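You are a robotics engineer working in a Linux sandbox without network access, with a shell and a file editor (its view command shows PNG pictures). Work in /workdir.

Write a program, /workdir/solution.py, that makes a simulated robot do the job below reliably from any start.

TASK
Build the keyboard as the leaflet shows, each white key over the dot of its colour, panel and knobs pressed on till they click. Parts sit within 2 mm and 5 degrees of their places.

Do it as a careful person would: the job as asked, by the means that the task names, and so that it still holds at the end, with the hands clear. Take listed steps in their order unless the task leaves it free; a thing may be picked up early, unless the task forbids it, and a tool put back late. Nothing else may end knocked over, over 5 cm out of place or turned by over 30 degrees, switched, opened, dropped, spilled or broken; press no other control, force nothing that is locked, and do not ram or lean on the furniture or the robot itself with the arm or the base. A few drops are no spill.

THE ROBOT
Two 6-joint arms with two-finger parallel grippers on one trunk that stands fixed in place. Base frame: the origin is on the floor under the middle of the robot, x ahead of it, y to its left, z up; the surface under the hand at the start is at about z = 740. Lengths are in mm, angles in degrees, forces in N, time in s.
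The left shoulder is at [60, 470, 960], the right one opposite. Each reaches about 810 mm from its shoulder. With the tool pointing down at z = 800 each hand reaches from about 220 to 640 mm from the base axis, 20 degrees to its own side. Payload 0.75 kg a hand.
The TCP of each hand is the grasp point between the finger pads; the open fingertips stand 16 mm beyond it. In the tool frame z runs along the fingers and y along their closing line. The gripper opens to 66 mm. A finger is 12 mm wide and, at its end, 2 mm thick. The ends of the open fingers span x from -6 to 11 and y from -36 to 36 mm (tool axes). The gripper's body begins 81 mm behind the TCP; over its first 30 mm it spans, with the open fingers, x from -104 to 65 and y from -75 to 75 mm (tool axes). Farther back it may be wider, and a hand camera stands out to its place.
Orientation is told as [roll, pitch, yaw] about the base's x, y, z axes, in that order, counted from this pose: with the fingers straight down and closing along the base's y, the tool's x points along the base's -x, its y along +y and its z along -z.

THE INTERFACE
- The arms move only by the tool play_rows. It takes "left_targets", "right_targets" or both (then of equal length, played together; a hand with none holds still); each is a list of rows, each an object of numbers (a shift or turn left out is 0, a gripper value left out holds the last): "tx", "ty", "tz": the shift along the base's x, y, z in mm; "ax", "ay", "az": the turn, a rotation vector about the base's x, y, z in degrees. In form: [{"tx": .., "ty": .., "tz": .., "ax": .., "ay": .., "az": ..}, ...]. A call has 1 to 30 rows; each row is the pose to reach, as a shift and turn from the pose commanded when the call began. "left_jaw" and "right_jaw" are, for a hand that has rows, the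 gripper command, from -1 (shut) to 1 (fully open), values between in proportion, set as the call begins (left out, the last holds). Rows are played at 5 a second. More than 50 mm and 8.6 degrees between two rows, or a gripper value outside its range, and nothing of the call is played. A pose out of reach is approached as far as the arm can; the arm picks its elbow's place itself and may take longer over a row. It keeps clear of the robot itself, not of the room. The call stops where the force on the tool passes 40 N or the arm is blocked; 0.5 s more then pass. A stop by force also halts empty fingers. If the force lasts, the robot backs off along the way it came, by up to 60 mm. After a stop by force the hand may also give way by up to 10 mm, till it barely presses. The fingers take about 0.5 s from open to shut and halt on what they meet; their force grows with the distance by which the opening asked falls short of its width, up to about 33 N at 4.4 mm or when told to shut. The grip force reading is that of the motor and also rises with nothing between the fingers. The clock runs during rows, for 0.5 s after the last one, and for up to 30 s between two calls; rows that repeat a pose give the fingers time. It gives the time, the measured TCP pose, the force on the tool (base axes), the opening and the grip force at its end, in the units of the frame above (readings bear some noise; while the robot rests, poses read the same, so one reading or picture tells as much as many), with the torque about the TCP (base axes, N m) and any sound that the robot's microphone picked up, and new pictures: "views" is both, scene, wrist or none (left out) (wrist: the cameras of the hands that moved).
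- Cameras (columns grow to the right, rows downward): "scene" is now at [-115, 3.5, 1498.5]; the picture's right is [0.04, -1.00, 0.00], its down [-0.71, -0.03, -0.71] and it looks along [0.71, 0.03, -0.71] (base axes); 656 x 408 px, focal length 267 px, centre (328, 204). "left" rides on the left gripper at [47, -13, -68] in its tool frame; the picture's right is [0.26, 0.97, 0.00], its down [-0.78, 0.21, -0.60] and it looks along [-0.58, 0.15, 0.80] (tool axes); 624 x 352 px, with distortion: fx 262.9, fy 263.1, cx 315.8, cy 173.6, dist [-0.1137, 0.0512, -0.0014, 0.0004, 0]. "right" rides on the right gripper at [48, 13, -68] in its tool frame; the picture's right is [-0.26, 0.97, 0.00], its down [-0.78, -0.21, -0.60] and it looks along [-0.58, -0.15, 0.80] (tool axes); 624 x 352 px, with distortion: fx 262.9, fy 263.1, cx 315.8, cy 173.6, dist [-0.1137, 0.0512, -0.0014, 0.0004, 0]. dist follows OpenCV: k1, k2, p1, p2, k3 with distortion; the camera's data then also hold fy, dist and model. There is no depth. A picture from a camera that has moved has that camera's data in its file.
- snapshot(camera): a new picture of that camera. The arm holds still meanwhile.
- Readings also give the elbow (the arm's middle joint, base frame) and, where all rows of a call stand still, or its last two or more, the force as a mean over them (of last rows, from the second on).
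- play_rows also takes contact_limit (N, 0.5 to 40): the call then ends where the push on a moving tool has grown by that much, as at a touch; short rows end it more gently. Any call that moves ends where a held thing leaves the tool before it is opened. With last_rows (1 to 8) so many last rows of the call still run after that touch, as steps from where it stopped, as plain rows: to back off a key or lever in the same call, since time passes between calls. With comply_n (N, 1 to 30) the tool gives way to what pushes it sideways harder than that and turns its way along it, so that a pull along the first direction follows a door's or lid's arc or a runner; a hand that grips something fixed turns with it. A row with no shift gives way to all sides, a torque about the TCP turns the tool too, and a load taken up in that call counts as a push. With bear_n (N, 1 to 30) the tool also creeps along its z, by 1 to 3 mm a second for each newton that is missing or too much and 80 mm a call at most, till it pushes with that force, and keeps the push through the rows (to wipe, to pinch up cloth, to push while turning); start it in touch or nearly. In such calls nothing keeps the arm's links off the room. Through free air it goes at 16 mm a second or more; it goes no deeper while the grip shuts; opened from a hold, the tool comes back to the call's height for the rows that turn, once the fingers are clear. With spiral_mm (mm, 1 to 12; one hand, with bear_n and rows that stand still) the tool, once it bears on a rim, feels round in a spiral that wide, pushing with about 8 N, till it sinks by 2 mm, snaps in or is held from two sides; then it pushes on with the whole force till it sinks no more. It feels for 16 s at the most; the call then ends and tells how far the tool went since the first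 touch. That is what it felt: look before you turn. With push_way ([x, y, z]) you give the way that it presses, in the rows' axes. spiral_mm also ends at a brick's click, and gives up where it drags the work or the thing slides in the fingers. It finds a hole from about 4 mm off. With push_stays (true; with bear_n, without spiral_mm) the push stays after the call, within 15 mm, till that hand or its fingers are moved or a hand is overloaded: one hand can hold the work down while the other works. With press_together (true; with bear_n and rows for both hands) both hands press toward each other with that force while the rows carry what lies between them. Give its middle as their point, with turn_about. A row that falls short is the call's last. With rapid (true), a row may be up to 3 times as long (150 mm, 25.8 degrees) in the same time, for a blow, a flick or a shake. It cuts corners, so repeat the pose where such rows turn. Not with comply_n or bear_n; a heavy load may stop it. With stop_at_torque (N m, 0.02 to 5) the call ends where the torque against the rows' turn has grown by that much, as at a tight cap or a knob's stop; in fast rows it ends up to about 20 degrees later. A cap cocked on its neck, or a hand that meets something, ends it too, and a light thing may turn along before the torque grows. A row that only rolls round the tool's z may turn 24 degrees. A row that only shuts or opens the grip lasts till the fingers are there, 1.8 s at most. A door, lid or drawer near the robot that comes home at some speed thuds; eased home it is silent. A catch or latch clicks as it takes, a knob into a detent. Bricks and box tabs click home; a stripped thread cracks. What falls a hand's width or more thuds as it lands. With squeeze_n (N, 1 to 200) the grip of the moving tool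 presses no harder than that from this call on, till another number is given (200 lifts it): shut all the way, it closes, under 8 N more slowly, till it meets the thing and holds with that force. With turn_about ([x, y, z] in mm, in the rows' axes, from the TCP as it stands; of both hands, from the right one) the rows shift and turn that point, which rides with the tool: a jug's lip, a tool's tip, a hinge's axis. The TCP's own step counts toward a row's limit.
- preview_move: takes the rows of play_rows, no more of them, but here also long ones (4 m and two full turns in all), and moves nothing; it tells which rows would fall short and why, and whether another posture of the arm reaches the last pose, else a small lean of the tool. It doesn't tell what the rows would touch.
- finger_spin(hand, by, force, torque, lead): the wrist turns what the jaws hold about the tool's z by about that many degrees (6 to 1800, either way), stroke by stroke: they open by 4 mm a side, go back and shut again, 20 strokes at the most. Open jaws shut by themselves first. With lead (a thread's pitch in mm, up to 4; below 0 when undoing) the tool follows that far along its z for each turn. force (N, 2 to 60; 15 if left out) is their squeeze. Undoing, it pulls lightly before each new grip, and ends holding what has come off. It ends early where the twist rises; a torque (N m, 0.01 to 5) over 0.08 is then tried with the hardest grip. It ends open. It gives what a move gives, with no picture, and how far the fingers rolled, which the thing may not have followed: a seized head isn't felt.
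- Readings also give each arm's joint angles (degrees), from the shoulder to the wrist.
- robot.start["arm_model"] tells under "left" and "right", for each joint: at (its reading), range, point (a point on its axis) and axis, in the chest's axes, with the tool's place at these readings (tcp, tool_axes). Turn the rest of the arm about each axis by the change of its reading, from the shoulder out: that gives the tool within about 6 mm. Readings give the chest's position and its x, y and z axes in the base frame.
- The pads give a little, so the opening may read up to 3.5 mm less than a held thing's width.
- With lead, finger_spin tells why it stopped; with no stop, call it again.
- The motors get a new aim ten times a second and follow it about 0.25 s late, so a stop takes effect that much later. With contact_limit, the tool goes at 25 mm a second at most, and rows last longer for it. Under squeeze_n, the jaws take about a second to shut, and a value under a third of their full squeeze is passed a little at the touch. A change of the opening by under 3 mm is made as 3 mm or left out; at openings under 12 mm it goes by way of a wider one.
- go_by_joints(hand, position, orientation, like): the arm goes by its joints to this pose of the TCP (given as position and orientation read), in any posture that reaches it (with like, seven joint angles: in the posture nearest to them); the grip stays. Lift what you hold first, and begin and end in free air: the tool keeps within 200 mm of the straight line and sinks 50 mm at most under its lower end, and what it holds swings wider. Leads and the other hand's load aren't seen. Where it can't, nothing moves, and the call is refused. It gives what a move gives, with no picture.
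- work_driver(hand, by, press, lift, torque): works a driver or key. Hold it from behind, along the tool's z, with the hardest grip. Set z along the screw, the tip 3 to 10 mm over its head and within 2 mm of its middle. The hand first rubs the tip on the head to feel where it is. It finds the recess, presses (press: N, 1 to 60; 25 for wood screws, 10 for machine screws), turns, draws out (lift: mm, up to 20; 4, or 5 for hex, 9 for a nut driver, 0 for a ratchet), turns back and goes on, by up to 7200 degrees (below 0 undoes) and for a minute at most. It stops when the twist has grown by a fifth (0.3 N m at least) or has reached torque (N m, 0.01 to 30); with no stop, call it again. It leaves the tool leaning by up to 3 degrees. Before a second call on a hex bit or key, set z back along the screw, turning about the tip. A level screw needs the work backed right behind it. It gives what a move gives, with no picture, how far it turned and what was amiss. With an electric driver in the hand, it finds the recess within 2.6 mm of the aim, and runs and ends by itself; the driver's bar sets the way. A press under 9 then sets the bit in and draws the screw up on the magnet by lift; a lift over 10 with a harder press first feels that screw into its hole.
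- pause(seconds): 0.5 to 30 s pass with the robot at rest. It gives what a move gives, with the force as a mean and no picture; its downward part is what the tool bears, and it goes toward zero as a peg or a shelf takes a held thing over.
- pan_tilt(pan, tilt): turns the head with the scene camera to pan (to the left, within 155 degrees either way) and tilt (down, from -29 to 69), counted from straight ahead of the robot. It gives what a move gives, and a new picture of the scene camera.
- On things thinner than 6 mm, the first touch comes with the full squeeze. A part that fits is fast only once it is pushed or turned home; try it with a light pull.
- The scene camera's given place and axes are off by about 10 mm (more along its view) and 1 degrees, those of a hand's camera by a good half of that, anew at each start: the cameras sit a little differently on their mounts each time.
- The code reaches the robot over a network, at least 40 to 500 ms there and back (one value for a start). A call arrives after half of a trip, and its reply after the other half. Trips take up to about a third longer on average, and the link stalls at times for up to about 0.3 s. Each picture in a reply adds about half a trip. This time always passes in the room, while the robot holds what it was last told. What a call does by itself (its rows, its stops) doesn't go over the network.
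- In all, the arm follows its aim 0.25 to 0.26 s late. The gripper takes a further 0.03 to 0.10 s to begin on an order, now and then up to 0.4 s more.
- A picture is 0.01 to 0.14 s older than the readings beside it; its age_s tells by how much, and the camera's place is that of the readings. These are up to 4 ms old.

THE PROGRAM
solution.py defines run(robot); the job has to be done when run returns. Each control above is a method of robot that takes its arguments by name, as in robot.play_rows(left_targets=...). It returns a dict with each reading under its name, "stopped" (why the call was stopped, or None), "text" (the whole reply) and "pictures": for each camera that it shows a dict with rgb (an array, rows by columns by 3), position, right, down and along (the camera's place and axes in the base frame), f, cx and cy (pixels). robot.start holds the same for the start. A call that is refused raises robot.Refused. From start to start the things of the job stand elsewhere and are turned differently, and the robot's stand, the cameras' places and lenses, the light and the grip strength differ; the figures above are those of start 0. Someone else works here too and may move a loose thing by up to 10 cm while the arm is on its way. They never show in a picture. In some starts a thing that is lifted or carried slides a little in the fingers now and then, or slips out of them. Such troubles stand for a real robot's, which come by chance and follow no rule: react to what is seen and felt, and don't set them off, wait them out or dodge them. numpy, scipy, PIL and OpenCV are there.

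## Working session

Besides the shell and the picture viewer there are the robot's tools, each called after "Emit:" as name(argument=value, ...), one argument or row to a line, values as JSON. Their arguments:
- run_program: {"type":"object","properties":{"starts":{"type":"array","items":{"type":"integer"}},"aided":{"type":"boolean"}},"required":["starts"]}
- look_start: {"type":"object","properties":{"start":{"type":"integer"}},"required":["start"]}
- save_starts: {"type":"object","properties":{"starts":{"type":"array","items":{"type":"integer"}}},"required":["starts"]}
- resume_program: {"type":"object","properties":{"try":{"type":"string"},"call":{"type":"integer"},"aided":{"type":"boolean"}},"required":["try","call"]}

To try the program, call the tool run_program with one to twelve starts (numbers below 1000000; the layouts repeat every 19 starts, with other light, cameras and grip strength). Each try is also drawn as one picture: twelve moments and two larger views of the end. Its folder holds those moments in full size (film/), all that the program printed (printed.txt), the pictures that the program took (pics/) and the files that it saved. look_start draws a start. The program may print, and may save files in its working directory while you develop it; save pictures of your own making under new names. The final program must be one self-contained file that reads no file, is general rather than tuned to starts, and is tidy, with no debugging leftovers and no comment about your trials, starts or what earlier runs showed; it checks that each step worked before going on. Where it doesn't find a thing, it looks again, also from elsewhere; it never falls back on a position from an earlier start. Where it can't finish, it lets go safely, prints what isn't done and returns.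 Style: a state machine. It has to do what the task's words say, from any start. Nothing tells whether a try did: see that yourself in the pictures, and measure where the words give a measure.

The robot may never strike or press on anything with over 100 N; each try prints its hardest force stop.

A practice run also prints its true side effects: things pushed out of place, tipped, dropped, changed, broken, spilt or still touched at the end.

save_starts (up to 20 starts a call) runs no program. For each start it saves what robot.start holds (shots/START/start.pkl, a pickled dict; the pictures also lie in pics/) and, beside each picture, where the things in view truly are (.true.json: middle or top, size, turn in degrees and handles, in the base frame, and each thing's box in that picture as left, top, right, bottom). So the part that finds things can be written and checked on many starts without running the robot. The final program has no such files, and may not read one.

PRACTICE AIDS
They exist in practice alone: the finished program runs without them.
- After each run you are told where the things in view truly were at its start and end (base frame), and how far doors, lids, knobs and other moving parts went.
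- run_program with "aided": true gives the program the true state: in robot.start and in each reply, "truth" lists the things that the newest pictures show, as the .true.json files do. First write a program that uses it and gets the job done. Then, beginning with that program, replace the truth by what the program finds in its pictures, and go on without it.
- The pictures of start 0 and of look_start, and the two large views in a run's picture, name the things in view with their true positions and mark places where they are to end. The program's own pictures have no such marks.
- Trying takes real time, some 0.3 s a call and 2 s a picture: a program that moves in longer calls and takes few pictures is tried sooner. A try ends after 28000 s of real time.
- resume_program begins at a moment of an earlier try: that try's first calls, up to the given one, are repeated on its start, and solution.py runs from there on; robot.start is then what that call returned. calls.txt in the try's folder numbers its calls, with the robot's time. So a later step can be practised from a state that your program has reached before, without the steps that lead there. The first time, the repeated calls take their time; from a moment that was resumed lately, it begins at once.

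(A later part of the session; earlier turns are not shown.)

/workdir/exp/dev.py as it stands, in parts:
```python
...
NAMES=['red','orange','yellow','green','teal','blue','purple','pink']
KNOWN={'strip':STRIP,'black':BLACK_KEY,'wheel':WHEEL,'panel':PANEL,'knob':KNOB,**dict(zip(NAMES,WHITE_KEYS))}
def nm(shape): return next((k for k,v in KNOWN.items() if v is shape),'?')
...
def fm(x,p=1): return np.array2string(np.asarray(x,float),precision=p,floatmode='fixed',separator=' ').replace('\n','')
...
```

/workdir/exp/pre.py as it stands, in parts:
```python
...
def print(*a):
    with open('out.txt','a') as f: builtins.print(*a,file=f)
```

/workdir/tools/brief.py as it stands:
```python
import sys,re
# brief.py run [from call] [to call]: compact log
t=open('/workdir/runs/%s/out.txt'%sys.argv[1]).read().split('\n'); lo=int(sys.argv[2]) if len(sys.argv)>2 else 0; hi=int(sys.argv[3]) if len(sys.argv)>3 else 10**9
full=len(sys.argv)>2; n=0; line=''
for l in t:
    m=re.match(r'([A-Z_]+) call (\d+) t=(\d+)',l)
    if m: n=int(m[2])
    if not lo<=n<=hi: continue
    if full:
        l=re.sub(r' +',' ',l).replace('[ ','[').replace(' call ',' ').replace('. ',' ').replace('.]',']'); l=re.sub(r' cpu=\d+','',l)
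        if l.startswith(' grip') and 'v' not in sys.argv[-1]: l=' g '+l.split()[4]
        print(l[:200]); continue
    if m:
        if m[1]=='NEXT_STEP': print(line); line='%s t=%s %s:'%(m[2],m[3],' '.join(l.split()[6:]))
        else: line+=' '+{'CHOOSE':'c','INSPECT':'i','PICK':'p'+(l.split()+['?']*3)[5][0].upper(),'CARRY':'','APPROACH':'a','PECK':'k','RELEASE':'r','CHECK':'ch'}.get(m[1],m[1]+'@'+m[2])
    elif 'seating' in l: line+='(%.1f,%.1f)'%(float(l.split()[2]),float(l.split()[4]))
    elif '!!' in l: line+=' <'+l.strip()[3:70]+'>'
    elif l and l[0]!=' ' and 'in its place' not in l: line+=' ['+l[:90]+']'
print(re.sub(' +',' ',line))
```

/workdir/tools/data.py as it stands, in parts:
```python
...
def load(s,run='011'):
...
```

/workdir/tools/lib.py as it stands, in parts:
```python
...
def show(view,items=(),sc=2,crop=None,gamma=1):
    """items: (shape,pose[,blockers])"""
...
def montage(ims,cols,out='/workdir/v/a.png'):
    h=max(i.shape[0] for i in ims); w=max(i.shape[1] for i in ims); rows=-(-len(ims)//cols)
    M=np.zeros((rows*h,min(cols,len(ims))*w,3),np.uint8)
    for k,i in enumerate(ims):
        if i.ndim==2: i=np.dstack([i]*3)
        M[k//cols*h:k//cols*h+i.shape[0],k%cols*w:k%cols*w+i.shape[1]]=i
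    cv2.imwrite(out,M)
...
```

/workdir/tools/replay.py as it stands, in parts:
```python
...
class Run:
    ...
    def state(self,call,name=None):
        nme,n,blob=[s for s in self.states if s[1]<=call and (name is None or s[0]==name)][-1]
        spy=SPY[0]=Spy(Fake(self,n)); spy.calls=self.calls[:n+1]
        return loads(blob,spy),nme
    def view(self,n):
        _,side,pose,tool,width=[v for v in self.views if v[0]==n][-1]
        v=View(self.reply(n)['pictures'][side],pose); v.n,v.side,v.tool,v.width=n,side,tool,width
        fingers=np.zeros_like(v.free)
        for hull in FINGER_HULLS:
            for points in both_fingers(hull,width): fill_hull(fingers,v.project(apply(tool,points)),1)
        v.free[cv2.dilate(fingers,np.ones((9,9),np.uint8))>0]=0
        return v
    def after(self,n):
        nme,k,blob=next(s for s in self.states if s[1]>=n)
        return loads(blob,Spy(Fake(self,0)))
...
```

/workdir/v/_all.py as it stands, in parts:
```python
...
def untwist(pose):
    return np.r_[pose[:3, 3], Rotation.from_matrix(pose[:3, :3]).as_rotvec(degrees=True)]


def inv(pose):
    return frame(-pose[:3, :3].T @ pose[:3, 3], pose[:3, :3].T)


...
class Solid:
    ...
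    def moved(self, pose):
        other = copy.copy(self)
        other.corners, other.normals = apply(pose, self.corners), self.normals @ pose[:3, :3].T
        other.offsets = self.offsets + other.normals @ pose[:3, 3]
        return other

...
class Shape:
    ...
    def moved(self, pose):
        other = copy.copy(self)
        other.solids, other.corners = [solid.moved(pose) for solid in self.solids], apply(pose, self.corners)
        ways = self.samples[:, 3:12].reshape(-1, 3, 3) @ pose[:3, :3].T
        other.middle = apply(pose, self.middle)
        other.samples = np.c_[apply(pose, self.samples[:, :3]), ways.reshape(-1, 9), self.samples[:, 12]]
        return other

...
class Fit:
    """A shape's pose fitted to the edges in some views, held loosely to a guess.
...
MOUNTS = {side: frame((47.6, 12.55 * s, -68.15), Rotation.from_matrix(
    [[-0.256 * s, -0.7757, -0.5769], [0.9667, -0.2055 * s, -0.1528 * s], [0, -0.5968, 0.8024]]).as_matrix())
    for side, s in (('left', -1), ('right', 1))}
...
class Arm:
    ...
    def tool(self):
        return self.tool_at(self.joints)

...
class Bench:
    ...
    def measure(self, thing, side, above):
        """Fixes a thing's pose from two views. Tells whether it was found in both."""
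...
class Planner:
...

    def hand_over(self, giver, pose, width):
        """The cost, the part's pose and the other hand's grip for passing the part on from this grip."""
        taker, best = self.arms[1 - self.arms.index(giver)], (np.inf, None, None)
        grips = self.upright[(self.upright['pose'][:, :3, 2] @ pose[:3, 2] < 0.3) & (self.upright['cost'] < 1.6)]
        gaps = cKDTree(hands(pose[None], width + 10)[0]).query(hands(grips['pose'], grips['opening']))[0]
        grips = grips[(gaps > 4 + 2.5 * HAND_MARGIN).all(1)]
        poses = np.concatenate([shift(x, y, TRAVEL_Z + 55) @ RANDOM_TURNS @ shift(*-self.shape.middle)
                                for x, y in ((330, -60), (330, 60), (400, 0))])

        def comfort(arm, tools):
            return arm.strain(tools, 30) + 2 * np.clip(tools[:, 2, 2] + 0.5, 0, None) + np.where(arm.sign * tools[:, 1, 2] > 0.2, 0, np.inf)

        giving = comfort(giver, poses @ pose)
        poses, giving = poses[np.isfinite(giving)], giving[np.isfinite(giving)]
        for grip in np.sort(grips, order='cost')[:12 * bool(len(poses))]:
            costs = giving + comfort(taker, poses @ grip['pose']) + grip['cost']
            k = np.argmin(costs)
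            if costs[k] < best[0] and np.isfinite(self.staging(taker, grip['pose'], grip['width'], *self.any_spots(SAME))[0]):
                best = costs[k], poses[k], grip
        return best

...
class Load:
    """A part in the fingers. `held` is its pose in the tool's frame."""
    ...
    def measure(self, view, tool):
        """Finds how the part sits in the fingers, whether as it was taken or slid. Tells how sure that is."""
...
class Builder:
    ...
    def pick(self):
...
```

```bash
cd /workdir; python3 tools/brief.py 017_start0; python3 tools/brief.py 017_start0 45 70; cat tools/lib.py
```

```text
 CALIBRATE@0 SURVEY@24
39 t=176 contact strip: c i pR  a k(1.4,4.4) r ch(1.2,-0.8)
52 t=216 red key: c i pL  a k(3.5,22.6) k(3.4,23.7) k  STAGE@66 c i pR  a k(0.8,5.3) r ch(0.2,-0.2)
84 t=315 orange key: c i pR  a k(0.3,2.3) r ch(0.4,-0.2)
96 t=351 yellow key: c i pR  STAGE@103 c i pR  a k(0.5,1.8) r ch(0.5,-0.3)
120 t=428 green key: c i pR  a k(0.9,12.3) k(2.0,16.9) k(1.9,16.6) k(0.7,9.2) r ch(0.3,-0.2)
141 t=482 teal key: c i pL  STAGE@148 c i pR  a k(0.6,1.4) r ch(0.6,-0.2)
166 t=570 blue key: c i pR  a k(0.1,3.3) r ch(0.2,-0.3)
181 t=624 purple key: c i pR <184 right hand out of reach, approached as far as the arm can: row > [stopped: out of reach] BACK_OFF@184 c i pR  a k(0.4,3.0) r ch(0.5,-0.3)
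197 t=666 pink key: c i pR  STAGE@203 c i pR  STAGE@214 c i pR  STAGE@224 c i pR  STAGE@234 c i pR  STAGE@244 <245 stopped in row 7 (right hand): the held thing left the tool; th> [stopped: stopped in row 7 (right hand): the held thing left the tool; the commanded pose i] BACK_OFF@245 LOST@245 FIND@245 c i c FIND@248 c i pR  STAGE@255 c i pR  STAGE@265 c i pR  STAGE@275 c i pR  STAGE@285 c i pR  STAGE@295 c i pR  STAGE@305 c i pR  STAGE@318 c i pR  STAGE@328 c i pR  a k(0.5,10.3) k(1.1,7.5) r ch(0.9,0.4)
347 t=1091 black key 1: c i pL  a k(0.8,2.8) r ch(2.5,28.7)
360 t=1133 black key 2: c i pL  STAGE@367 c i pR  a k(1.1,4.8) r ch(1.6,4.1)
384 t=1211 black key 3: c i pL  STAGE@391 c i pR  a k(7.2,18.4) k(0.8,2.0) r ch(2.9,10.0)
412 t=1306 black key 4: c i pL STAGE@419 c i pR <428 right hand out of reach, approached as far as the arm can: row > [stopped: out of reach] BACK_OFF@428 c i <431 right hand out of reach, approached as far as the arm can: row > [stopped: out of reach] BACK_OFF@431 c i <434 right hand out of reach, approached as far as the arm can: row > [stopped: out of reach] BACK_OFF@434 c i <437 right hand out of reach, approached as far as the arm can: row > [stopped: out of reach] BACK_OFF@437 c i pR <442 right hand out of reach, approached as far as the arm can: row > [stopped: out of reach] BACK_OFF@442 c i <445 right hand out of reach, approached as far as the arm can: row > [stopped: out of reach] BACK_OFF@445 c i <448 right hand out of reach, approached as far as the arm can: row > [stopped: out of reach] BACK_OFF@448 c i <451 right hand out of reach, approached as far as the arm can: row > [stopped: out of reach] GIVE_UP@451 [not done: black key 4, black key 5, wheel, panel, knob 1, knob 2, knob 3] FINISH@451 END@452
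CARRY 46 t=201 right contact strip
APPROACH 46 t=201 right contact strip
 held 47 share 0.99 change [-1.1 0.6 1.8 -0.0 0.7 -0.3]
 case 47 [0.10 0.25 -0.04 0.04 -0.20 -0.05]
PECK 47 t=206 right contact strip
 sink 49 drop 13.0 miss [-0.76 1.24 2.18] [0.0 -0.3 -0.0] q [40 47 71 -1 60 -54] F [2.4, 1.9, 3.3]
 held 49 share 0.99 change [-0.1 -0.0 -0.0 0.0 -0.0 -0.0]
 case 49 [-0.34 -0.18 0.26 -0.04 0.04 -0.00]
 seating aside 1.42 rise 4.39 [-0.47 1.35 3.97 0.33 -0.05 0.03]
RELEASE 49 t=211 right contact strip
 g 21.3
CHECK 51 t=214 right contact strip
 g 65.7
 case 52 [0.17 0.14 -0.17 0.08 0.07 0.06]
 seating aside 1.25 rise -0.75 [0.05 1.22 -0.87 0.09 0.00 0.18]
contact strip is in its place
NEXT_STEP 52 t=216 right red key
CHOOSE 52 t=216 right red key
 -> left red [-63 300 -12 -9 -1 -3] cost 1.7 fit 1.0 site [52.0 4.7 12.4] lean 44 open 26
INSPECT 53 t=221 left red key
 observe 54 left gone: [] new: []
 measure 54 55 True red [-0.5 0.2 -0.8 0.2 -0.1 0.0] at [-63.0 303.6 -10.4 -0.1 -0.2 -3.0]
 -> left red [-63 304 -10 -0 -0 -3] cost 1.7 fit 1.0 site [52.0 4.7 12.4] lean 42 open 26
PICK 55 t=233 left red key
 sink 57 drop 11.0 miss [1.37 -0.03 1.47] [-0.0 -0.2 0.2] q [57 30 123 -87 34 -43] F [-3.3, 3.0, 3.9]
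 g 12.2
 held 59 share 0.78 change [-3.6 0.7 5.0 -0.0 -0.4 -0.3]
CARRY 59 t=242 left red key
APPROACH 59 t=242 left red key
 held 60 share 0.85 change [-0.1 0.0 -0.1 0.1 -2.8 0.2]
 case 60 [0.08 0.34 -0.14 -0.14 -0.10 -0.02]
PECK 60 t=247 left red key
 sink 62 drop 9.0 miss [2.24 -2.80 12.09] [-0.6 1.0 0.0] q [61 63 42 -36 61 -102] F [-6.5, 11.7, 11.8]
 held 62 share 0.81 change [-0.1 0.1 0.4 0.0 -3.8 0.1]
 case 62 [-0.02 -0.10 0.39 -0.06 0.16 -0.05]
 seating aside 3.50 rise 22.61 [3.15 -2.51 15.86 -0.36 -4.95 -0.16]
PECK 63 t=254 left red key
 sink 65 drop 8.5 miss [2.04 -2.52 11.83] [-0.3 1.2 -0.1] q [60 64 38 -31 64 -106] F [-2.2, 4.4, 9.7]
 held 65 share 0.77 change [-0.5 0.1 0.7 0.0 -4.8 0.2]
 case 65 [0.31 0.08 -0.20 0.10 -0.04 0.09]
 seating aside 3.40 rise 23.71 [2.89 -2.65 15.62 -0.46 -5.95 0.02]
PECK 66 t=261 left red key
CARRY 66 t=261 left red key
STAGE 66 t=261 left red key
 sink 69 drop 4.0 miss [0.05 -0.36 5.21] [-0.1 0.1 -0.2] q [64 49 74 -30 65 -67] F [-4.9, 9.1, 6.6]
 g 24.1

import glob,pickle,sys,os,time,json
_src=''.join(open(f).read() for f in sorted(glob.glob('/workdir/src/*.py')) if os.path.basename(f)<os.environ.get('UPTO','99'))
open('/workdir/v/_all.py','w').write(_src)
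exec(compile(_src,'/workdir/v/_all.py','exec'))
np.set_printoptions(linewidth=200,suppress=True,precision=2)
def show(view,items=(),sc=2,crop=None,gamma=1):
    """items: (shape,pose[,blockers])"""
    im=np.clip(view.rgb,0,255); im=(255*(im/255)**gamma).astype(np.uint8)
    im=np.ascontiguousarray(im[...,::-1]); im[view.free==0]=im[view.free==0]*.7+[60,0,0]
    im=cv2.resize(im,None,fx=sc,fy=sc,interpolation=cv2.INTER_CUBIC)
    for it in items:
        p,_,b=view.visible(*it)
        for q,bb in zip(view.project(apply(it[1],p)),b):
            cv2.circle(im,tuple(np.round(((q+.5)*sc-.5)*16).astype(int)),14,(0,0,255) if bb.any() else (0,255,255),-1,cv2.LINE_AA,4)
    if crop is not None:
        l,t,r,b=[int(max(0,c*sc)) for c in crop]; im=im[t:b,l:r]
    return im
def montage(ims,cols,out='/workdir/v/a.png'):
    h=max(i.shape[0] for i in ims); w=max(i.shape[1] for i in ims); rows=-(-len(ims)//cols)
    M=np.zeros((rows*h,min(cols,len(ims))*w,3),np.uint8)
    for k,i in enumerate(ims):
        if i.ndim==2: i=np.dstack([i]*3)
        M[k//cols*h:k//cols*h+i.shape[0],k%cols*w:k%cols*w+i.shape[1]]=i
    cv2.imwrite(out,M)
def plot(t,y,title='',size=(560,250)):
    w,h=size; im=np.full((h,w,3),255,np.uint8); y=np.asarray(y,float).reshape(len(t),-1); t=np.asarray(t,float)
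    lo,hi=y.min(),y.max(); X=lambda v:(40+(v-t.min())/(np.ptp(t)+1e-9)*(w-50)); Y=lambda v:(h-15-(v-lo)/(hi-lo+1e-9)*(h-35))
    st=10**np.floor(np.log10((hi-lo)/2+1e-9)); st*= 5 if (hi-lo)/st>15 else 2 if (hi-lo)/st>8 else 1
    for g in np.arange(np.ceil(lo/st),hi/st+.01)*st:
        cv2.line(im,(40,int(Y(g))),(w,int(Y(g))),(200,200,200)); cv2.putText(im,'%g'%round(g,4),(2,int(Y(g))+4),0,.35,(0,0,0))
    for k,c in zip(range(y.shape[1]),[(0,0,220),(0,160,0),(220,0,0),(0,160,220),(200,0,200),(90,90,90)]*3):
        p=np.c_[X(t),Y(y[:,k])].astype(np.int32); cv2.polylines(im,[p],False,c,1,cv2.LINE_AA)
        for q in p: cv2.circle(im,tuple(q),2,c,-1)
    cv2.putText(im,title,(50,12),0,.45,(0,0,0)); return im
```

View /workdir/v/a.png

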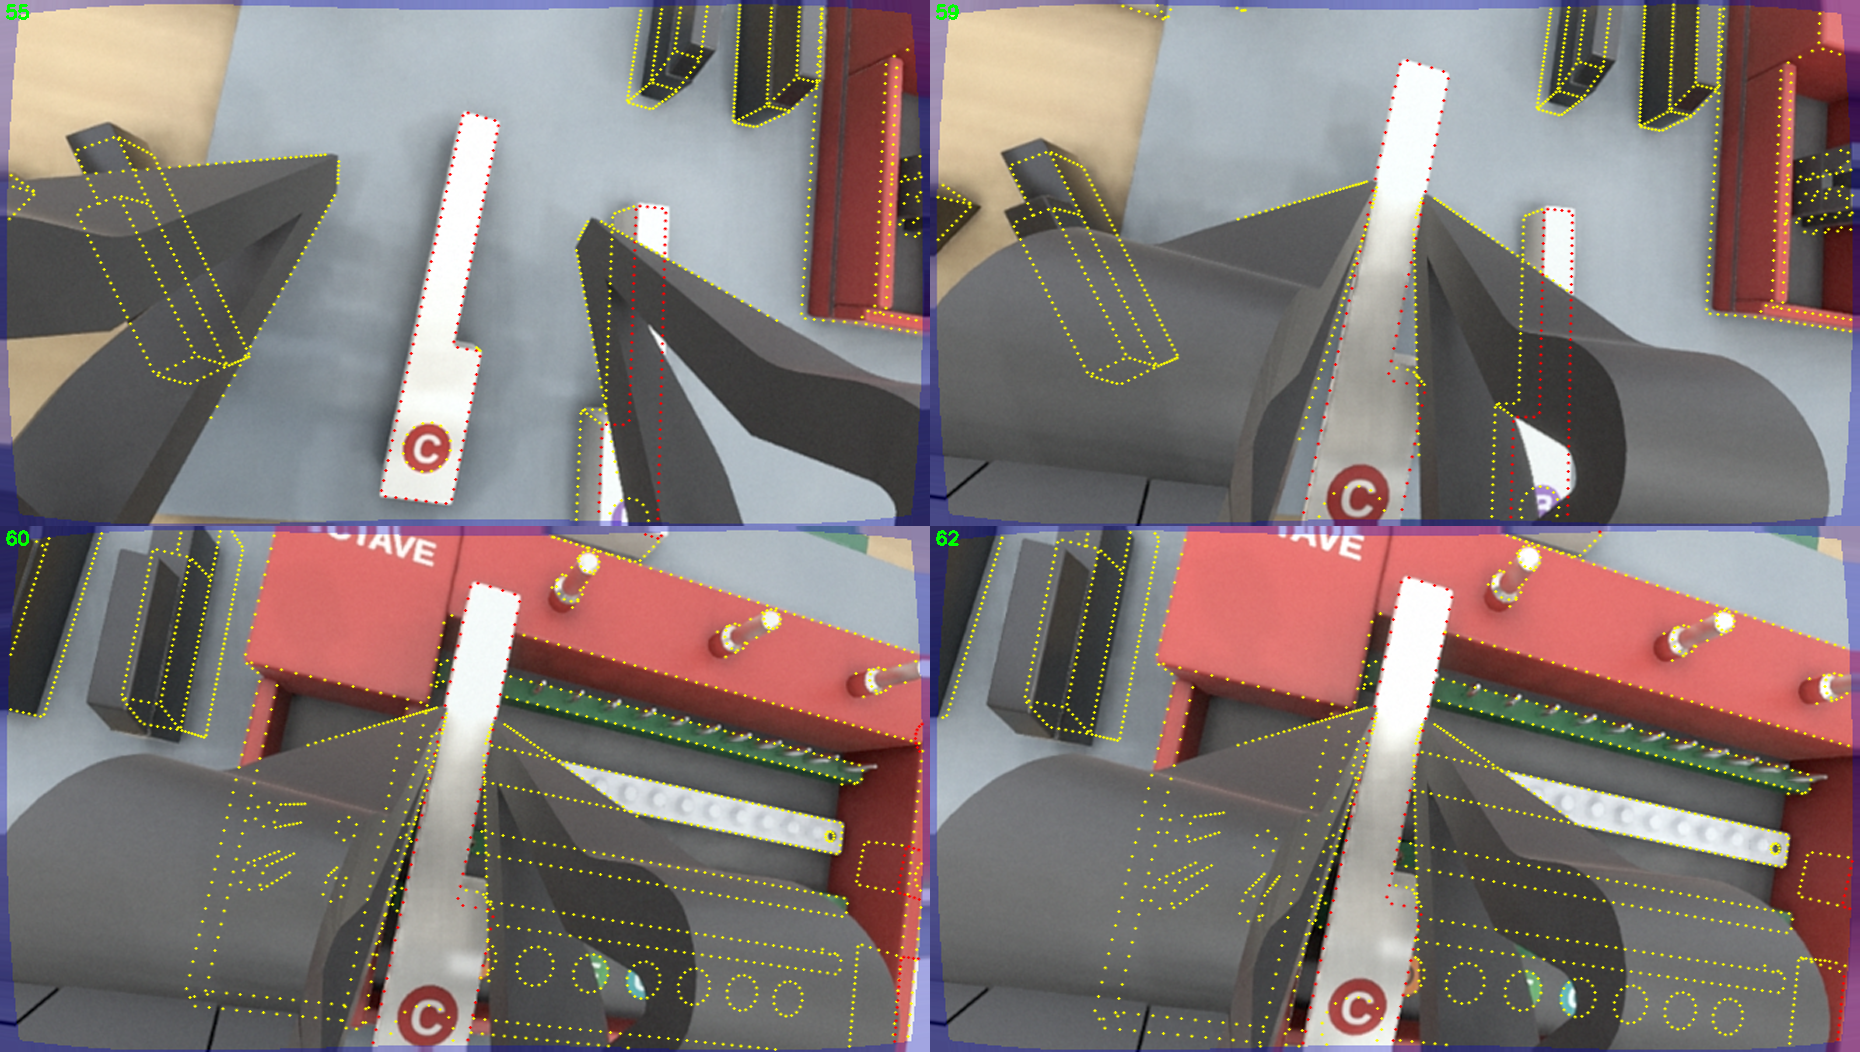

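```bash
cd /workdir/tools; cat > t.py <<'E'
from replay import *
R=Run('017_start0')
b=R.after(59); a=b.arms[0]; L=a.load
v=R.view(59)
print(untwist(L.guesses[0]), untwist(L.held@L.site), len(L.guesses))
print(untwist(inv(MOUNTS['left'])@a.mount), untwist(a.seat), a.offsets)
g=v.tool@L.guesses[0]
ims=[show(v,[(L.about_site,g)],sc=2,crop=(200,0,450,376))]
for spread in ([2,.5,.6,.3,1.5,.8],[2,1.5,.6,1,1.5,1.5],[8,8,8,8,8,8]):
    f=Fit([(v,L.about_site,())],g,spread,(8,5,3,2,2))
    print(spread,'%.2f %.2f %.1f'%(f.share,f.ends,f.count),untwist(inv(g)@f.pose))
    ims.append(show(v,[(L.about_site,f.pose)],sc=2,crop=(200,0,450,376)))
montage(ims,4)
E
python3 t.py
```

```text
[  2.9   -0.68  10.21 168.32   0.38  63.48] [  2.9   -0.68  10.21 168.32   0.38  63.48] 1
[ 2.83  0.19 -1.54 -0.42 -0.42 -0.14] [-0.66  0.07  0.12  0.2   0.6   0.02] [ 1.35  0.36 -0.87 -2.82 -1.11 -1.25]
[2, 0.5, 0.6, 0.3, 1.5, 0.8] 0.78 0.48 45.3 [-0.04  0.01  0.05 -0.   -0.05  0.01]
[2, 1.5, 0.6, 1, 1.5, 1.5] 0.78 0.48 45.3 [-0.04  0.01  0.05 -0.   -0.04  0.01]
[8, 8, 8, 8, 8, 8] 0.78 0.48 46.3 [-0.07  0.01  0.06 -0.13 -0.1   0.02]
```

```bash
cd /workdir/tools; cat > t.py <<'E'
from replay import *
R=Run('017_start0')
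b,_=R.state(55,'pick')
Load.measure=lambda *a,**k:0
b.pick(); a=b.arm; L=a.load
v=R.view(59)
g=v.tool@L.guesses[0]
print(untwist(L.guesses[0]))
ims=[show(v,[(L.about_site,g)],sc=2,crop=(200,0,450,376))]
for spread in ([2,.5,.6,.3,1.5,.8],[2,1.5,.6,1,1.5,1.5],[8,8,8,8,8,8]):
    f=Fit([(v,L.about_site,())],g,spread,(8,5,3,2,2))
    print(spread,'%.2f %.2f %.1f'%(f.share,f.ends,f.count),untwist(inv(g)@f.pose))
    ims.append(show(v,[(L.about_site,f.pose)],sc=2,crop=(200,0,450,376)))
montage(ims,4)
E
python3 t.py; rm -f out.txt
```

```text
PICK call 55 t=233 cpu=1 left red key
    sink 57 drop 11.0 miss [ 1.37 -0.03  1.47] [-0.0 -0.2  0.2] q [ 57.  30. 123. -87.  34. -43.] F [-3.3, 3.0, 3.9]
    grip 58 0.0 -> 12.2 33.1
[   2.25    0.     16.27 -168.17    0.    -64.17]
[2, 0.5, 0.6, 0.3, 1.5, 0.8] 0.68 0.46 40.8 [ 0.41  0.07  1.07 -0.13  2.83 -0.78]
[2, 1.5, 0.6, 1, 1.5, 1.5] 0.68 0.46 42.1 [ 0.27  0.04  1.05 -1.    2.51 -0.72]
[8, 8, 8, 8, 8, 8] 0.73 0.43 43.5 [-2.07  0.37  3.3  -1.42  0.47 -0.46]
```

View /workdir/v/a.png

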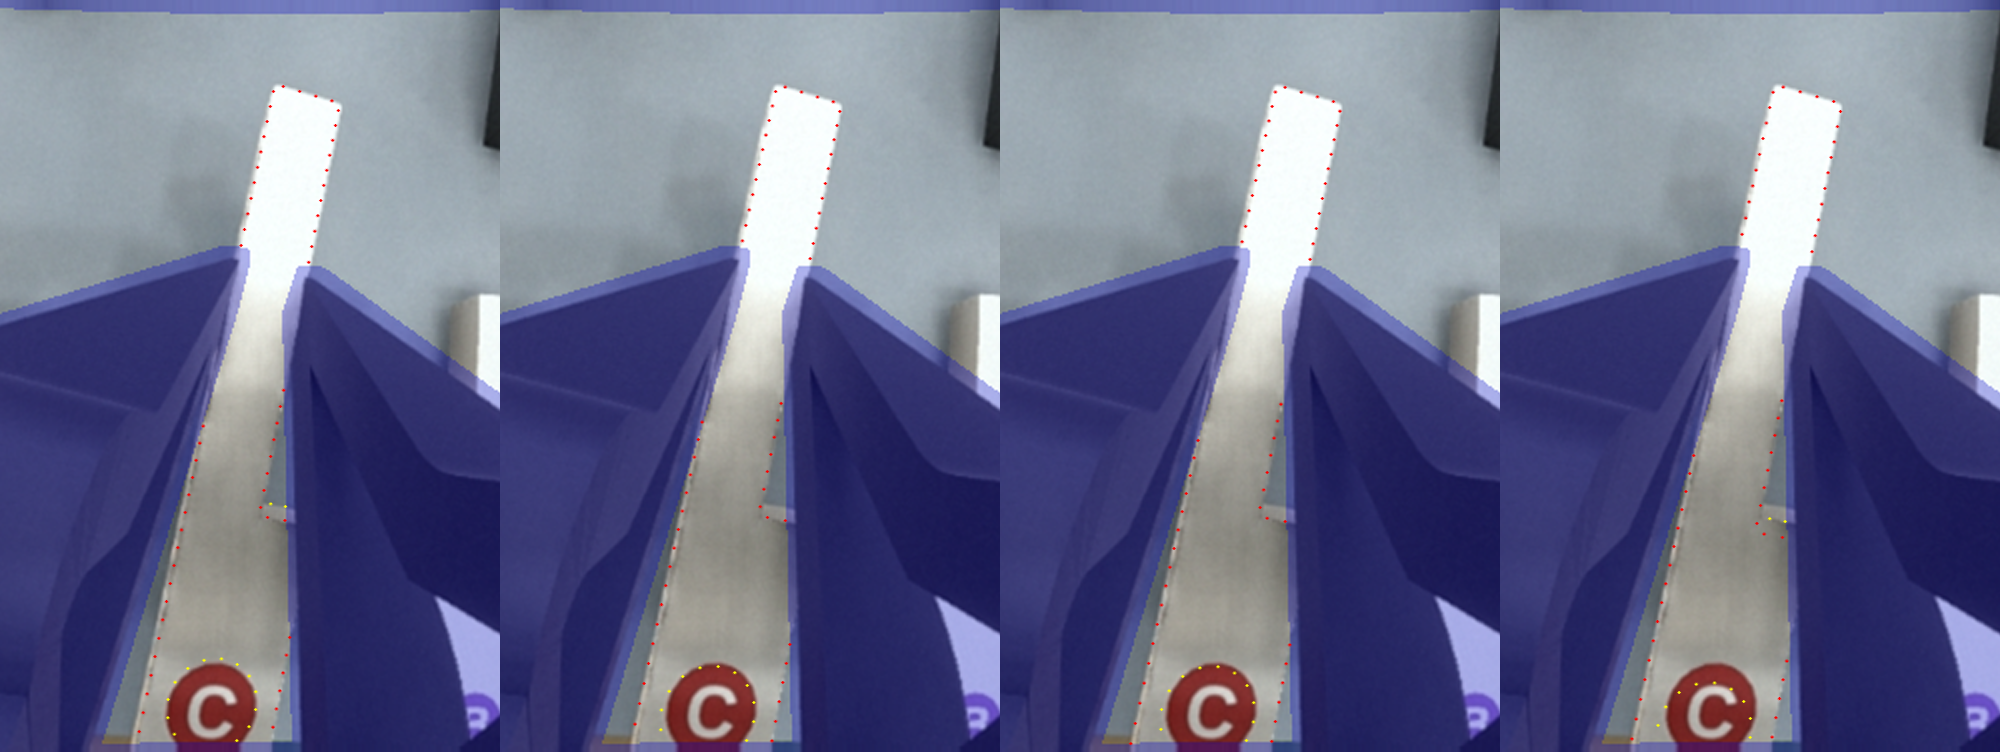

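```bash
cd /workdir/tools; cat > held.py <<'E'
"""collects (run, call, shape name, site, prior guess) of all picks"""
from replay import *
import builtins
out=[]
def print(*a): pass
keep=Load.measure
for d in sys.argv[1:]:
    R=Run(d)
    for name,n,blob in R.states:
        if name!='pick': continue
        try:
            b,_=R.state(n,'pick'); got=[]
            Load.measure=lambda s,view,tool,*a,**k: got.append((view.n,s)) or 0
            b.pick()
        except Exception as e: builtins.print(d,n,repr(e)); continue
        for k,L in got:
            later=[v[0] for v in R.views if v[0]>k and v[0]<next((s[1] for s in R.states if s[1]>k and s[0] in('release','stage','hand_over','lost','choose')),1e9)+1]
            out.append((d,[k]+later,nm(L.shape),L.site,L.guesses,L.skewed,b.arm.side))
pickle.dump(out,open('/workdir/v/held.pkl','wb')); builtins.print(len(out))
E
python3 held.py 017_start0 017_start13 017_start14 017_start17 017_start18 014_start18 014_start14; rm -f out.txt
cat > held2.py <<'E'
from replay import *
import builtins
def print(*a): pass
runs={}; ims=[]; res={}
want=sys.argv[1].split(',')
for d,ns,name,site,guesses,skewed,side in pickle.load(open('/workdir/v/held.pkl','rb')):
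    kind='white' if name in NAMES else name
    if kind not in want: continue
    R=runs.setdefault(d,None) or runs.__setitem__(d,Run(d)) or runs[d]
    L=Load.__new__(Load); L.shape=KNOWN[name]; L.site=site; L.guesses=list(guesses); L.skewed=skewed; L.about_site=L.shape.moved(inv(site)); L.held=guesses[0]@inv(site)
    if hasattr(L,'prepare'): L.prepare()
    line='%s %3d %-6s %s x%3.0f'%(d[2:3]+d[9:],ns[0],name,side[0],site[0,3])
    for n in ns[:2]:
        v=R.view(n); s=L.measure(v,v.tool); ch=untwist(inv(guesses[0])@L.held@site); res.setdefault(kind,[]).append(np.r_[ch,s])
        line+=' | %.2f %s'%(s,fm(ch))
        if len(sys.argv)>2 and str(n) in sys.argv[2].split(','): ims.append(show(v,[(L.shape,v.tool@L.held)],sc=2,gamma=.7,crop=(200,0,450,376)))
    if len(sys.argv)<3: builtins.print(line)
for k,r in res.items(): r=np.array(r); builtins.print(k,len(r),'mean',r.mean(0),'sd',r.std(0))
if ims: montage(ims,4)
E
python3 held2.py white,black
```

```text
PICK call 42 t=192 cpu=1 right contact strip
    sink 44 drop 11.0 miss [ 0.28 -0.02 -0.24] [ 0.1 -0.1 -0.1] q [ 13.  49.  68.  -1.  62. -81.] F [0.5, 0.5, 2.5]
    grip 45 0.0 -> 12.3 33.3
PICK call 55 t=233 cpu=1 left red key
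    sink 57 drop 11.0 miss [ 1.37 -0.03  1.47] [-0.0 -0.2  0.2] q [ 57.  30. 123. -87.  34. -43.] F [-3.3, 3.0, 3.9]
    grip 58 0.0 -> 12.2 33.1
PICK call 74 t=291 cpu=1 right red key
    sink 76 drop 11.0 miss [0.38 0.28 1.07] [-0.0  0.3  0.1] q [  67.   47.   79.  -39.   32. -119.] F [-2.1, -5.5, 3.1]
    grip 77 0.0 -> 12.2 33.2
PICK call 86 t=325 cpu=1 right orange key
    sink 88 drop 11.0 miss [-0.30 -0.25  0.73] [ 0.0 -0.1 -0.0] q [ 10.  19. 137. -37.  42. -38.] F [-4.0, -0.9, 2.8]
    grip 89 0.0 -> 12.2 33.2
PICK call 99 t=367 cpu=1 right yellow key
    sink 101 drop 11.0 miss [-0.82  0.27 -1.72] [ 0.7  0.1 -0.2] q [26. 67. 44. 43. 60. 90.] F [-11.8, -4.8, 3.9]
    grip 102 0.0 -> 12.3 32.8
PICK call 110 t=401 cpu=1 right yellow key
    sink 112 drop 11.0 miss [-0.17  0.24 -1.19] [-0.0 -0.1  0.0] q [ 59.  54.  66. -18.  88. -30.] F [-5.2, -8.2, 2.4]
    grip 113 0.0 -> 12.2 33.1
PICK call 122 t=437 cpu=1 right green key
    sink 124 drop 11.0 miss [-0.96 -1.15 -0.93] [-0.3  0.3 -0.0] q [ 31.  43.  89. -29.  71. -42.] F [-6.3, -2.9, 2.2]
    grip 125 0.0 -> 11.6 32.9
PICK call 144 t=499 cpu=1 left teal key
    sink 146 drop 11.0 miss [-2.12  0.23 -1.84] [-0.6  0.1  0.0] q [ 12.  35. 101.  19.  46.  87.] F [-1.4, 0.4, 1.9]
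    grip 147 0.0 -> 11.6 33.3
PICK call 155 t=538 cpu=1 right teal key
    sink 157 drop 11.0 miss [0.74 0.07 1.74] [-0.0  0.4  0.3] q [ 49.  37. 100.  51.  27.  91.] F [-3.1, -3.7, 3.3]
    grip 158 0.0 -> 11.6 32.6
PICK call 169 t=588 cpu=1 right blue key
    sink 171 drop 11.0 miss [-0.05 -0.37  0.18] [-0.2  0.0  0.2] q [-15.  27. 139. 148.  28.   9.] F [-3.9, 1.0, 3.9]
    grip 172 0.0 -> 11.6 32.9
PICK call 183 t=632 cpu=1 right purple key
   !! 184 right hand out of reach, approached as far as the arm can: row 1 (row 1: the arm would meet the robot's body; short by 3.0 mm and 0.0 degrees)
017_start0 183 Blocked('out of reach')
PICK call 187 t=641 cpu=1 right purple key
    sink 189 drop 11.0 miss [-0.80  1.80  3.04] [ 0.0 -0.3 -0.0] q [  73.   68.   35.  -34.   66. -105.] F [-2.3, -4.6, 2.2]
    grip 190 0.0 -> 11.6 32.2
PICK call 199 t=676 cpu=1 right pink key
    sink 201 drop 11.0 miss [ 1.86 -0.45  0.87] [-0.4  0.3 -0.1] q [  46.   22.  139. -111.   27.  -34.] F [-3.1, -3.0, 3.5]
    grip 202 0.0 -> 21.7 32.7
PICK call 210 t=707 cpu=1 right pink key
    sink 212 drop 11.0 miss [1.51 0.05 0.25] [ 0.1  0.0 -0.2] q [ 46.  24. 130. -76.  29. -56.] F [-3.6, -2.6, 3.3]
    grip 213 0.0 -> 21.7 33.2
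PICK call 220 t=734 cpu=1 right pink key
    sink 222 drop 11.0 miss [ 1.25 -0.13  1.14] [-0.3  0.1 -0.0] q [ 40.  30. 115. -53.  44. -58.] F [-3.9, -3.1, 3.6]
    grip 223 0.0 -> 21.7 32.5
PICK call 230 t=762 cpu=1 right pink key
    sink 232 drop 11.0 miss [1.81 0.43 0.84] [-0.1 -0.0  0.3] q [ 38.  32. 111. -51.  44. -61.] F [-3.7, -2.6, 3.1]
    grip 233 0.0 -> 21.7 33.0
PICK call 240 t=789 cpu=1 right pink key
    sink 242 drop 11.0 miss [-1.83 -2.05 -0.52] [-0.6  0.2 -0.1] q [ 36.  31. 111. -45.  42. -68.] F [-2.3, -0.7, 2.7]
    grip 243 0.0 -> 21.7 32.4
PICK call 251 t=826 cpu=1 right pink key
    sink 253 drop 11.0 miss [ 0.76 -1.03  1.24] [ 0.1  0.2 -0.2] q [ 25.  39.  96. -51.  39. -83.] F [-4.2, -2.1, 2.5]
    grip 254 0.0 -> 21.7 33.5
PICK call 261 t=853 cpu=1 right pink key
    sink 263 drop 11.0 miss [0.88 0.21 1.63] [0.4 0.1 0.2] q [ 35.  31. 113. -60.  35. -69.] F [-3.7, -2.2, 2.7]
    grip 264 0.0 -> 21.7 33.1
PICK call 271 t=880 cpu=2 right pink key
    sink 273 drop 11.0 miss [ 0.24 -0.23 -0.49] [-0.1  0.1 -0.0] q [ 33.  31. 111. -50.  34. -81.] F [-5.2, -3.0, 2.6]
    grip 274 0.0 -> 21.7 33.2
PICK call 281 t=907 cpu=2 right pink key
    sink 283 drop 11.0 miss [-0.22  0.03 -0.61] [ 0.1 -0.1 -0.1] q [ 30.  31. 109. -36.  34. -96.] F [1.6, 0.8, 3.2]
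    grip 284 0.0 -> 21.7 33.4
PICK call 291 t=935 cpu=2 right pink key
    sink 293 drop 11.0 miss [-0.48 -1.13 -0.35] [-0.3 -0.1 -0.4] q [ 37.  29. 118. -62.  35. -65.] F [-4.8, -3.2, 2.4]
    grip 294 0.0 -> 21.7 33.2
PICK call 301 t=963 cpu=2 right pink key
    sink 303 drop 11.0 miss [-0.41 -1.45  0.36] [-0.4  0.1  0.3] q [ 35.  29. 116. -52.  33. -76.] F [-4.3, -3.5, 2.7]
    grip 304 0.0 -> 21.7 33.2
PICK call 313 t=1001 cpu=2 right pink key
    sink 316 drop 11.0 miss [ 0.14 -1.34 -0.10] [0.1 0.2 0.0] q [ 39.  31. 119. -72.  37. -54.] F [-5.1, -2.8, 3.2]
    grip 317 0.0 -> 21.7 33.0
PICK call 324 t=1031 cpu=2 right pink key
    sink 326 drop 11.0 miss [1.90 0.58 0.94] [ 0.2 -0.0 -0.0] q [ 40.  33. 112. -58.  46. -54.] F [-2.3, -1.1, 3.2]
    grip 327 0.0 -> 21.7 32.9
PICK call 334 t=1059 cpu=2 right pink key
    sink 336 drop 11.0 miss [1.50 1.01 1.93] [ 0.5 -0.1  0.1] q [ 33.  30. 110. -36.  40. -79.] F [1.1, 1.2, 2.3]
    grip 337 0.0 -> 21.7 33.3
PICK call 350 t=1107 cpu=2 left black key 1
    sink 352 drop 11.0 miss [ 0.23 -0.37 -0.48] [ 0.0 -0.2 -0.3] q [ 51.  43.  91. -61.  35. -78.] F [-4.5, 4.5, 2.7]
    grip 353 0.0 -> 9.9 32.7
PICK call 363 t=1148 cpu=2 left black key 2
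    sink 365 drop 11.0 miss [-1.14  0.02  0.68] [-0.2 -0.2  0.3] q [ 27.  26. 113.  16.  49.  54.] F [1.9, -1.3, 3.0]
    grip 366 0.0 -> 9.9 32.7
PICK call 374 t=1185 cpu=2 right black key 2
    sink 376 drop 11.0 miss [ 0.60 -0.25  0.39] [-0.0  0.2 -0.1] q [  65.   42.   87.  -21.   26. -148.] F [1.2, 2.2, 1.8]
    grip 377 0.0 -> 9.9 33.2
PICK call 387 t=1226 cpu=2 left black key 3
    sink 389 drop 11.0 miss [-1.08  0.50 -0.59] [-0.0  0.3 -0.1] q [ 25.  25. 118.   2.  51.  -0.] F [0.2, -0.3, 2.6]
    grip 390 0.0 -> 9.9 32.8
PICK call 398 t=1265 cpu=2 right black key 3
    sink 400 drop 11.0 miss [ 0.78 -1.90 -2.11] [-0.1 -0.3  0.0] q [ 58.  42.  86.  16.  27. 145.] F [-1.5, -1.3, 2.3]
    grip 401 0.0 -> 10.6 33.0
PICK call 415 t=1322 cpu=2 left black key 4
    sink 417 drop 11.0 miss [ 0.63  2.23 -1.84] [ 0.3 -0.2 -0.1] q [  46.   56.   53.   -7.   65. -126.] F [-2.6, 3.1, 1.0]
    grip 418 0.0 -> 10.8 32.8
PICK call 426 t=1358 cpu=2 right black key 4
   !! 428 right hand out of reach, approached as far as the arm can: row 1 (row 1: the arm would meet the robot's body; short by 3.0 mm and 0.0 degrees)
017_start0 426 Blocked('out of reach')
PICK call 440 t=1397 cpu=2 right black key 4
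   !! 442 right hand out of reach, approached as far as the arm can: row 8 (row 8: the arm would meet the robot's body; short by 3.0 mm and 0.0 degrees)
017_start0 440 Blocked('out of reach')
PICK call 20 t=105 cpu=2 right contact strip
    sink 22 drop 11.0 miss [ 1.12 -1.66  1.69] [-0.4 -0.1 -0.1] q [ 2. 61. 45. 10. 76. 92.] F [1.7, -0.6, 2.1]
    grip 23 0.0 -> 12.3 32.8
PICK call 63 t=210 cpu=2 right contact strip
    sink 65 drop 11.0 miss [-0.64 -0.75  1.31] [ 0.1 -0.1 -0.4] q [ 34.  28. 112.  -2.  42. -38.] F [0.5, 0.2, 2.4]
    grip 66 0.0 -> 12.3 33.0
PICK call 132 t=382 cpu=2 right contact strip
    sink 134 drop 11.0 miss [ 1.17 -0.01  1.79] [0.2 0.0 0.1] q [ 14.  51.  66.  -2.  65. -27.] F [2.5, 0.4, 2.8]
    grip 135 0.0 -> 12.3 33.0
PICK call 22 t=99 cpu=2 right wheel
    sink 24 drop 11.0 miss [-0.81 -1.15 -1.17] [-0.1  0.0  0.2] q [14. 52. 59.  5. 81. 14.] F [0.5, 0.6, 2.5]
    grip 25 0.0 -> 12.9 32.7
PICK call 33 t=135 cpu=2 left wheel
    sink 35 drop 11.0 miss [-0.15 -0.04  0.08] [ 0.2 -0.1 -0.0] q [  63.   53.   58.  -17.   63. -104.] F [0.9, -0.6, 2.2]
    grip 36 0.0 -> 12.9 33.2
PICK call 47 t=183 cpu=2 left teal key
    sink 49 drop 11.0 miss [ 0.22  0.27 -0.35] [-0.2 -0.0  0.0] q [  1.  40. 102.  94.  22. 107.] F [-6.8, 0.1, 3.2]
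    grip 50 0.0 -> 11.5 33.1
PICK call 68 t=247 cpu=2 right teal key
    sink 70 drop 11.0 miss [0.65 0.30 0.49] [-0.0 -0.0  0.2] q [ 18.  43.  89.  46.  32. 104.] F [-3.2, -1.8, 1.9]
    grip 71 0.0 -> 11.5 33.0
PICK call 83 t=296 cpu=2 left black key 1
    sink 86 drop 11.0 miss [-1.02  3.22  0.46] [ 0.4 -0.4 -0.1] q [  38.   43.   83.  -26.   39. -115.] F [-1.3, 1.5, 2.6]
    grip 87 0.0 -> 10.0 32.4
PICK call 97 t=333 cpu=2 left black key 2
    sink 99 drop 11.0 miss [-0.95 -0.58 -2.25] [-0.0 -0.3 -0.2] q [  30.   36.  102.  -43.   23. -106.] F [-1.0, 0.8, 2.5]
    grip 100 0.0 -> 10.7 33.4
PICK call 20 t=96 cpu=2 left panel
    sink 24 drop 11.0 miss [-0.43  0.55  0.65] [-0.0  0.1 -0.1] q [15. 66. 42. 39. 66. 90.] F [-13.3, 4.0, 2.3]
    grip 25 0.0 -> 54.5 27.7
PICK call 34 t=136 cpu=2 right panel
    sink 36 drop 11.0 miss [-0.81  0.14  0.08] [-0.2  0.4  0.1] q [ 57.  57.  59. -18.  87. -26.] F [-6.9, -11.3, 4.2]
    grip 37 0.0 -> 54.5 28.1
PICK call 80 t=248 cpu=3 right panel
    sink 82 drop 11.0 miss [ 1.10 -0.41  0.86] [-0.2 -0.1  0.1] q [ 33.  30. 117.  50.  29.  80.] F [-3.4, -3.2, 2.3]
    grip 83 0.0 -> 54.5 28.2
PICK call 127 t=361 cpu=3 right panel
    sink 129 drop 11.0 miss [0.65 0.50 0.57] [ 0.3 -0.1 -0.0] q [ 53.  48.  78. -20.  76. -27.] F [-3.6, -4.3, 2.5]
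    grip 130 0.0 -> 54.5 27.8
PICK call 19 t=93 cpu=3 left yellow key
    sink 21 drop 11.0 miss [-0.50  0.19 -0.60] [0.2 0.3 0.2] q [ 63.  36.  99.  -4.  56. -24.] F [2.0, 0.5, 2.3]
    grip 22 0.0 -> 15.1 28.1Traceback (most recent call last):
  File "/workdir/tools/held.py", line 8, in <module>
    R=Run(d)
  File "/workdir/tools/replay.py", line 19, in __init__
    self.d=d if d[0]=='/' else '/workdir/runs/'+d; self.__dict__.update(pickle.load(open(self.d+'/log.pkl','rb')))
                                                                                    ~~~~^^^^^^^^^^^^^^^^^^^^^^^^
FileNotFoundError: [Errno 2] No such file or directory: '/workdir/runs/014_start18/log.pkl'
Traceback (most recent call last):
  File "/workdir/tools/held2.py", line 6, in <module>
    for d,ns,name,site,guesses,skewed,side in pickle.load(open('/workdir/v/held.pkl','rb')):
                                                          ~~~~^^^^^^^^^^^^^^^^^^^^^^^^^^^^
FileNotFoundError: [Errno 2] No such file or directory: '/workdir/v/held.pkl'
```

```bash
cd /workdir/tools; cat >> replay.py <<'E'
say=builtins.print
def quiet(): globals()['print']=lambda *a:None
E
sed -i 's/^def print(\*a): pass/quiet()/' held.py held2.py
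python3 held.py 017_start0 017_start13 017_start14 017_start17 017_start18; python3 held2.py white,black
```

```text
017_start0 183 Blocked('out of reach')
017_start0 426 Blocked('out of reach')
017_start0 440 Blocked('out of reach')
45
70  59 red    l x 52 | 0.78 [-3.6  0.7  5.0 -0.0 -0.4 -0.3] | 0.85 [-3.6  0.7  4.8  0.0 -3.3 -0.1]
70  78 red    r x 52 | 0.79 [-0.8 -0.0  1.3  0.1 -1.3 -0.1] | 0.94 [-0.8 -0.1  1.1  0.0 -1.4 -0.1]
70  90 orange r x 52 | 0.92 [-0.3  0.0  0.7  0.1 -0.4 -0.6] | 0.82 [-0.9 -0.1  1.1  0.1 -1.2 -0.7]
70 103 yellow r x 52 | 0.94 [ 0.1 -0.1  0.1 -0.0  0.9 -0.9]
70 114 yellow r x 52 | 0.89 [-0.5 -0.0  0.4  0.1 -1.1 -0.3] | 0.86 [-0.7 -0.0  0.5  0.0 -1.5 -0.5]
70 126 green  r x 52 | 0.97 [-0.5 -0.0  0.8  0.0 -0.8 -0.4] | 0.68 [-0.7 -0.0  0.9  0.0 -1.2 -0.5]
70 148 teal   l x 26 | 0.61 [-0.6  0.1  0.7  0.0  0.8  0.6]
70 159 teal   r x 52 | 0.80 [-0.5  0.0  0.7  0.1 -1.0 -0.3] | 0.73 [-0.5  0.0  0.6  0.0 -0.7 -0.3]
70 173 blue   r x 52 | 0.51 [-1.0 -0.1  0.2  0.1 -1.8  0.1] | 0.66 [-0.9 -0.1  0.2  0.1 -1.5 -0.1]
70 191 purple r x 52 | 0.75 [-0.9  0.1  0.3  0.0 -0.6  0.6] | 0.78 [-0.3  0.1  0.2  0.0 -2.5  0.2]
70 203 pink   r x 52 | 0.88 [-1.7 -0.7  2.3  0.2  0.5  0.1]
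70 214 pink   r x 52 | 0.92 [-1.8 -0.8  3.1  0.1  0.2  0.0]
70 224 pink   r x 52 | 0.92 [-1.2 -0.7  3.0  0.3  0.1  0.5]
70 234 pink   r x 52 | 0.93 [-1.9 -0.8  2.9  0.1  0.4  1.1]
70 244 pink   r x 52 | 0.91 [-1.4 -0.8  2.5  0.2  0.4 -1.1]
70 255 pink   r x 52 | 0.84 [-0.2 -0.3  1.4  0.2  1.9  0.5]
70 265 pink   r x 52 | 0.91 [-1.7 -0.8  3.2  0.2  0.2  0.2]
70 275 pink   r x 52 | 0.91 [-1.8 -0.8  3.0  0.2  0.2 -0.1]
70 285 pink   r x 52 | 0.78 [-1.0 -0.9  2.8  0.2 -4.3 -0.2]
70 295 pink   r x 52 | 0.92 [-1.3 -0.8  2.8  0.2  0.1 -0.2]
70 305 pink   r x 52 | 0.90 [-1.6 -0.9  3.1  0.2  0.2  0.1]
70 318 pink   r x 52 | 0.92 [-1.8 -0.9  3.0  0.2  0.1 -0.2]
70 328 pink   r x 52 | 0.92 [-1.3 -0.6  2.7  0.3  0.3  0.1]
70 338 pink   r x 52 | 0.73 [-1.2 -0.5  2.3  0.4 -1.8 -0.5] | 0.66 [-1.1 -0.7  1.8  0.3 -1.4 -0.2]
70 354 black  l x 28 | 0.79 [-0.4  0.2  1.0  0.2  1.2 -0.1] | 0.77 [-0.4  0.1  0.6  0.2  1.4 -0.0]
70 367 black  l x 28 | 0.75 [0.8 0.0 0.9 0.2 1.2 0.6]
70 378 black  r x 28 | 0.75 [ 0.1  0.1  0.3 -0.1 -0.9  0.0] | 0.69 [ 0.3  0.0  0.5  0.2 -0.0  0.1]
70 391 black  l x 28 | 0.81 [ 0.1 -0.0  0.6 -0.1 -1.0  0.6]
70 402 black  r x 28 | 0.70 [-0.4  0.2  0.3 -0.2 -0.6 -0.3] | 0.85 [ 0.7 -0.5  0.8  0.1 -0.4 -0.1]
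70 419 black  l x 28 | 0.85 [ 0.3  0.0  0.4 -0.2 -0.5 -0.2]
714  51 teal   l x 26 | 0.79 [-0.3  0.2 -3.3 -0.1 -6.2  0.2] | 0.72 [ 0.1 -0.5 -2.0  0.0 -7.3 -0.6]
714  72 teal   r x 52 | 0.69 [-0.2  0.1  0.8  0.0  0.1 -0.1] | 0.87 [-0.3  0.1  0.8  0.0  0.0 -0.1]
714  88 black  l x 28 | 0.76 [-0.4  0.1  1.1  0.1 -1.2  1.2] | 0.58 [-0.3 -0.2  0.6  0.0 -1.3  1.0]
714 101 black  l x 28 | 0.72 [-0.4  0.1  0.5  0.1 -1.1  0.1] | 0.56 [ 0.4 -0.2  0.5  0.2  0.6 -0.2]
718  23 purple l x 26 | 0.91 [ 0.2 -0.1 -0.0  0.2 -0.2  0.1] | 0.80 [ 0.3 -0.5  1.6  0.2 -0.6  0.2]
white 39 mean [-0.98 -0.26  1.47  0.11 -0.92 -0.1   0.82] sd [0.85 0.43 1.6  0.11 1.78 0.41 0.11]
black 13 mean [ 0.03 -0.01  0.61  0.05 -0.2   0.21  0.74] sd [0.43 0.18 0.25 0.16 0.95 0.46 0.09]
```

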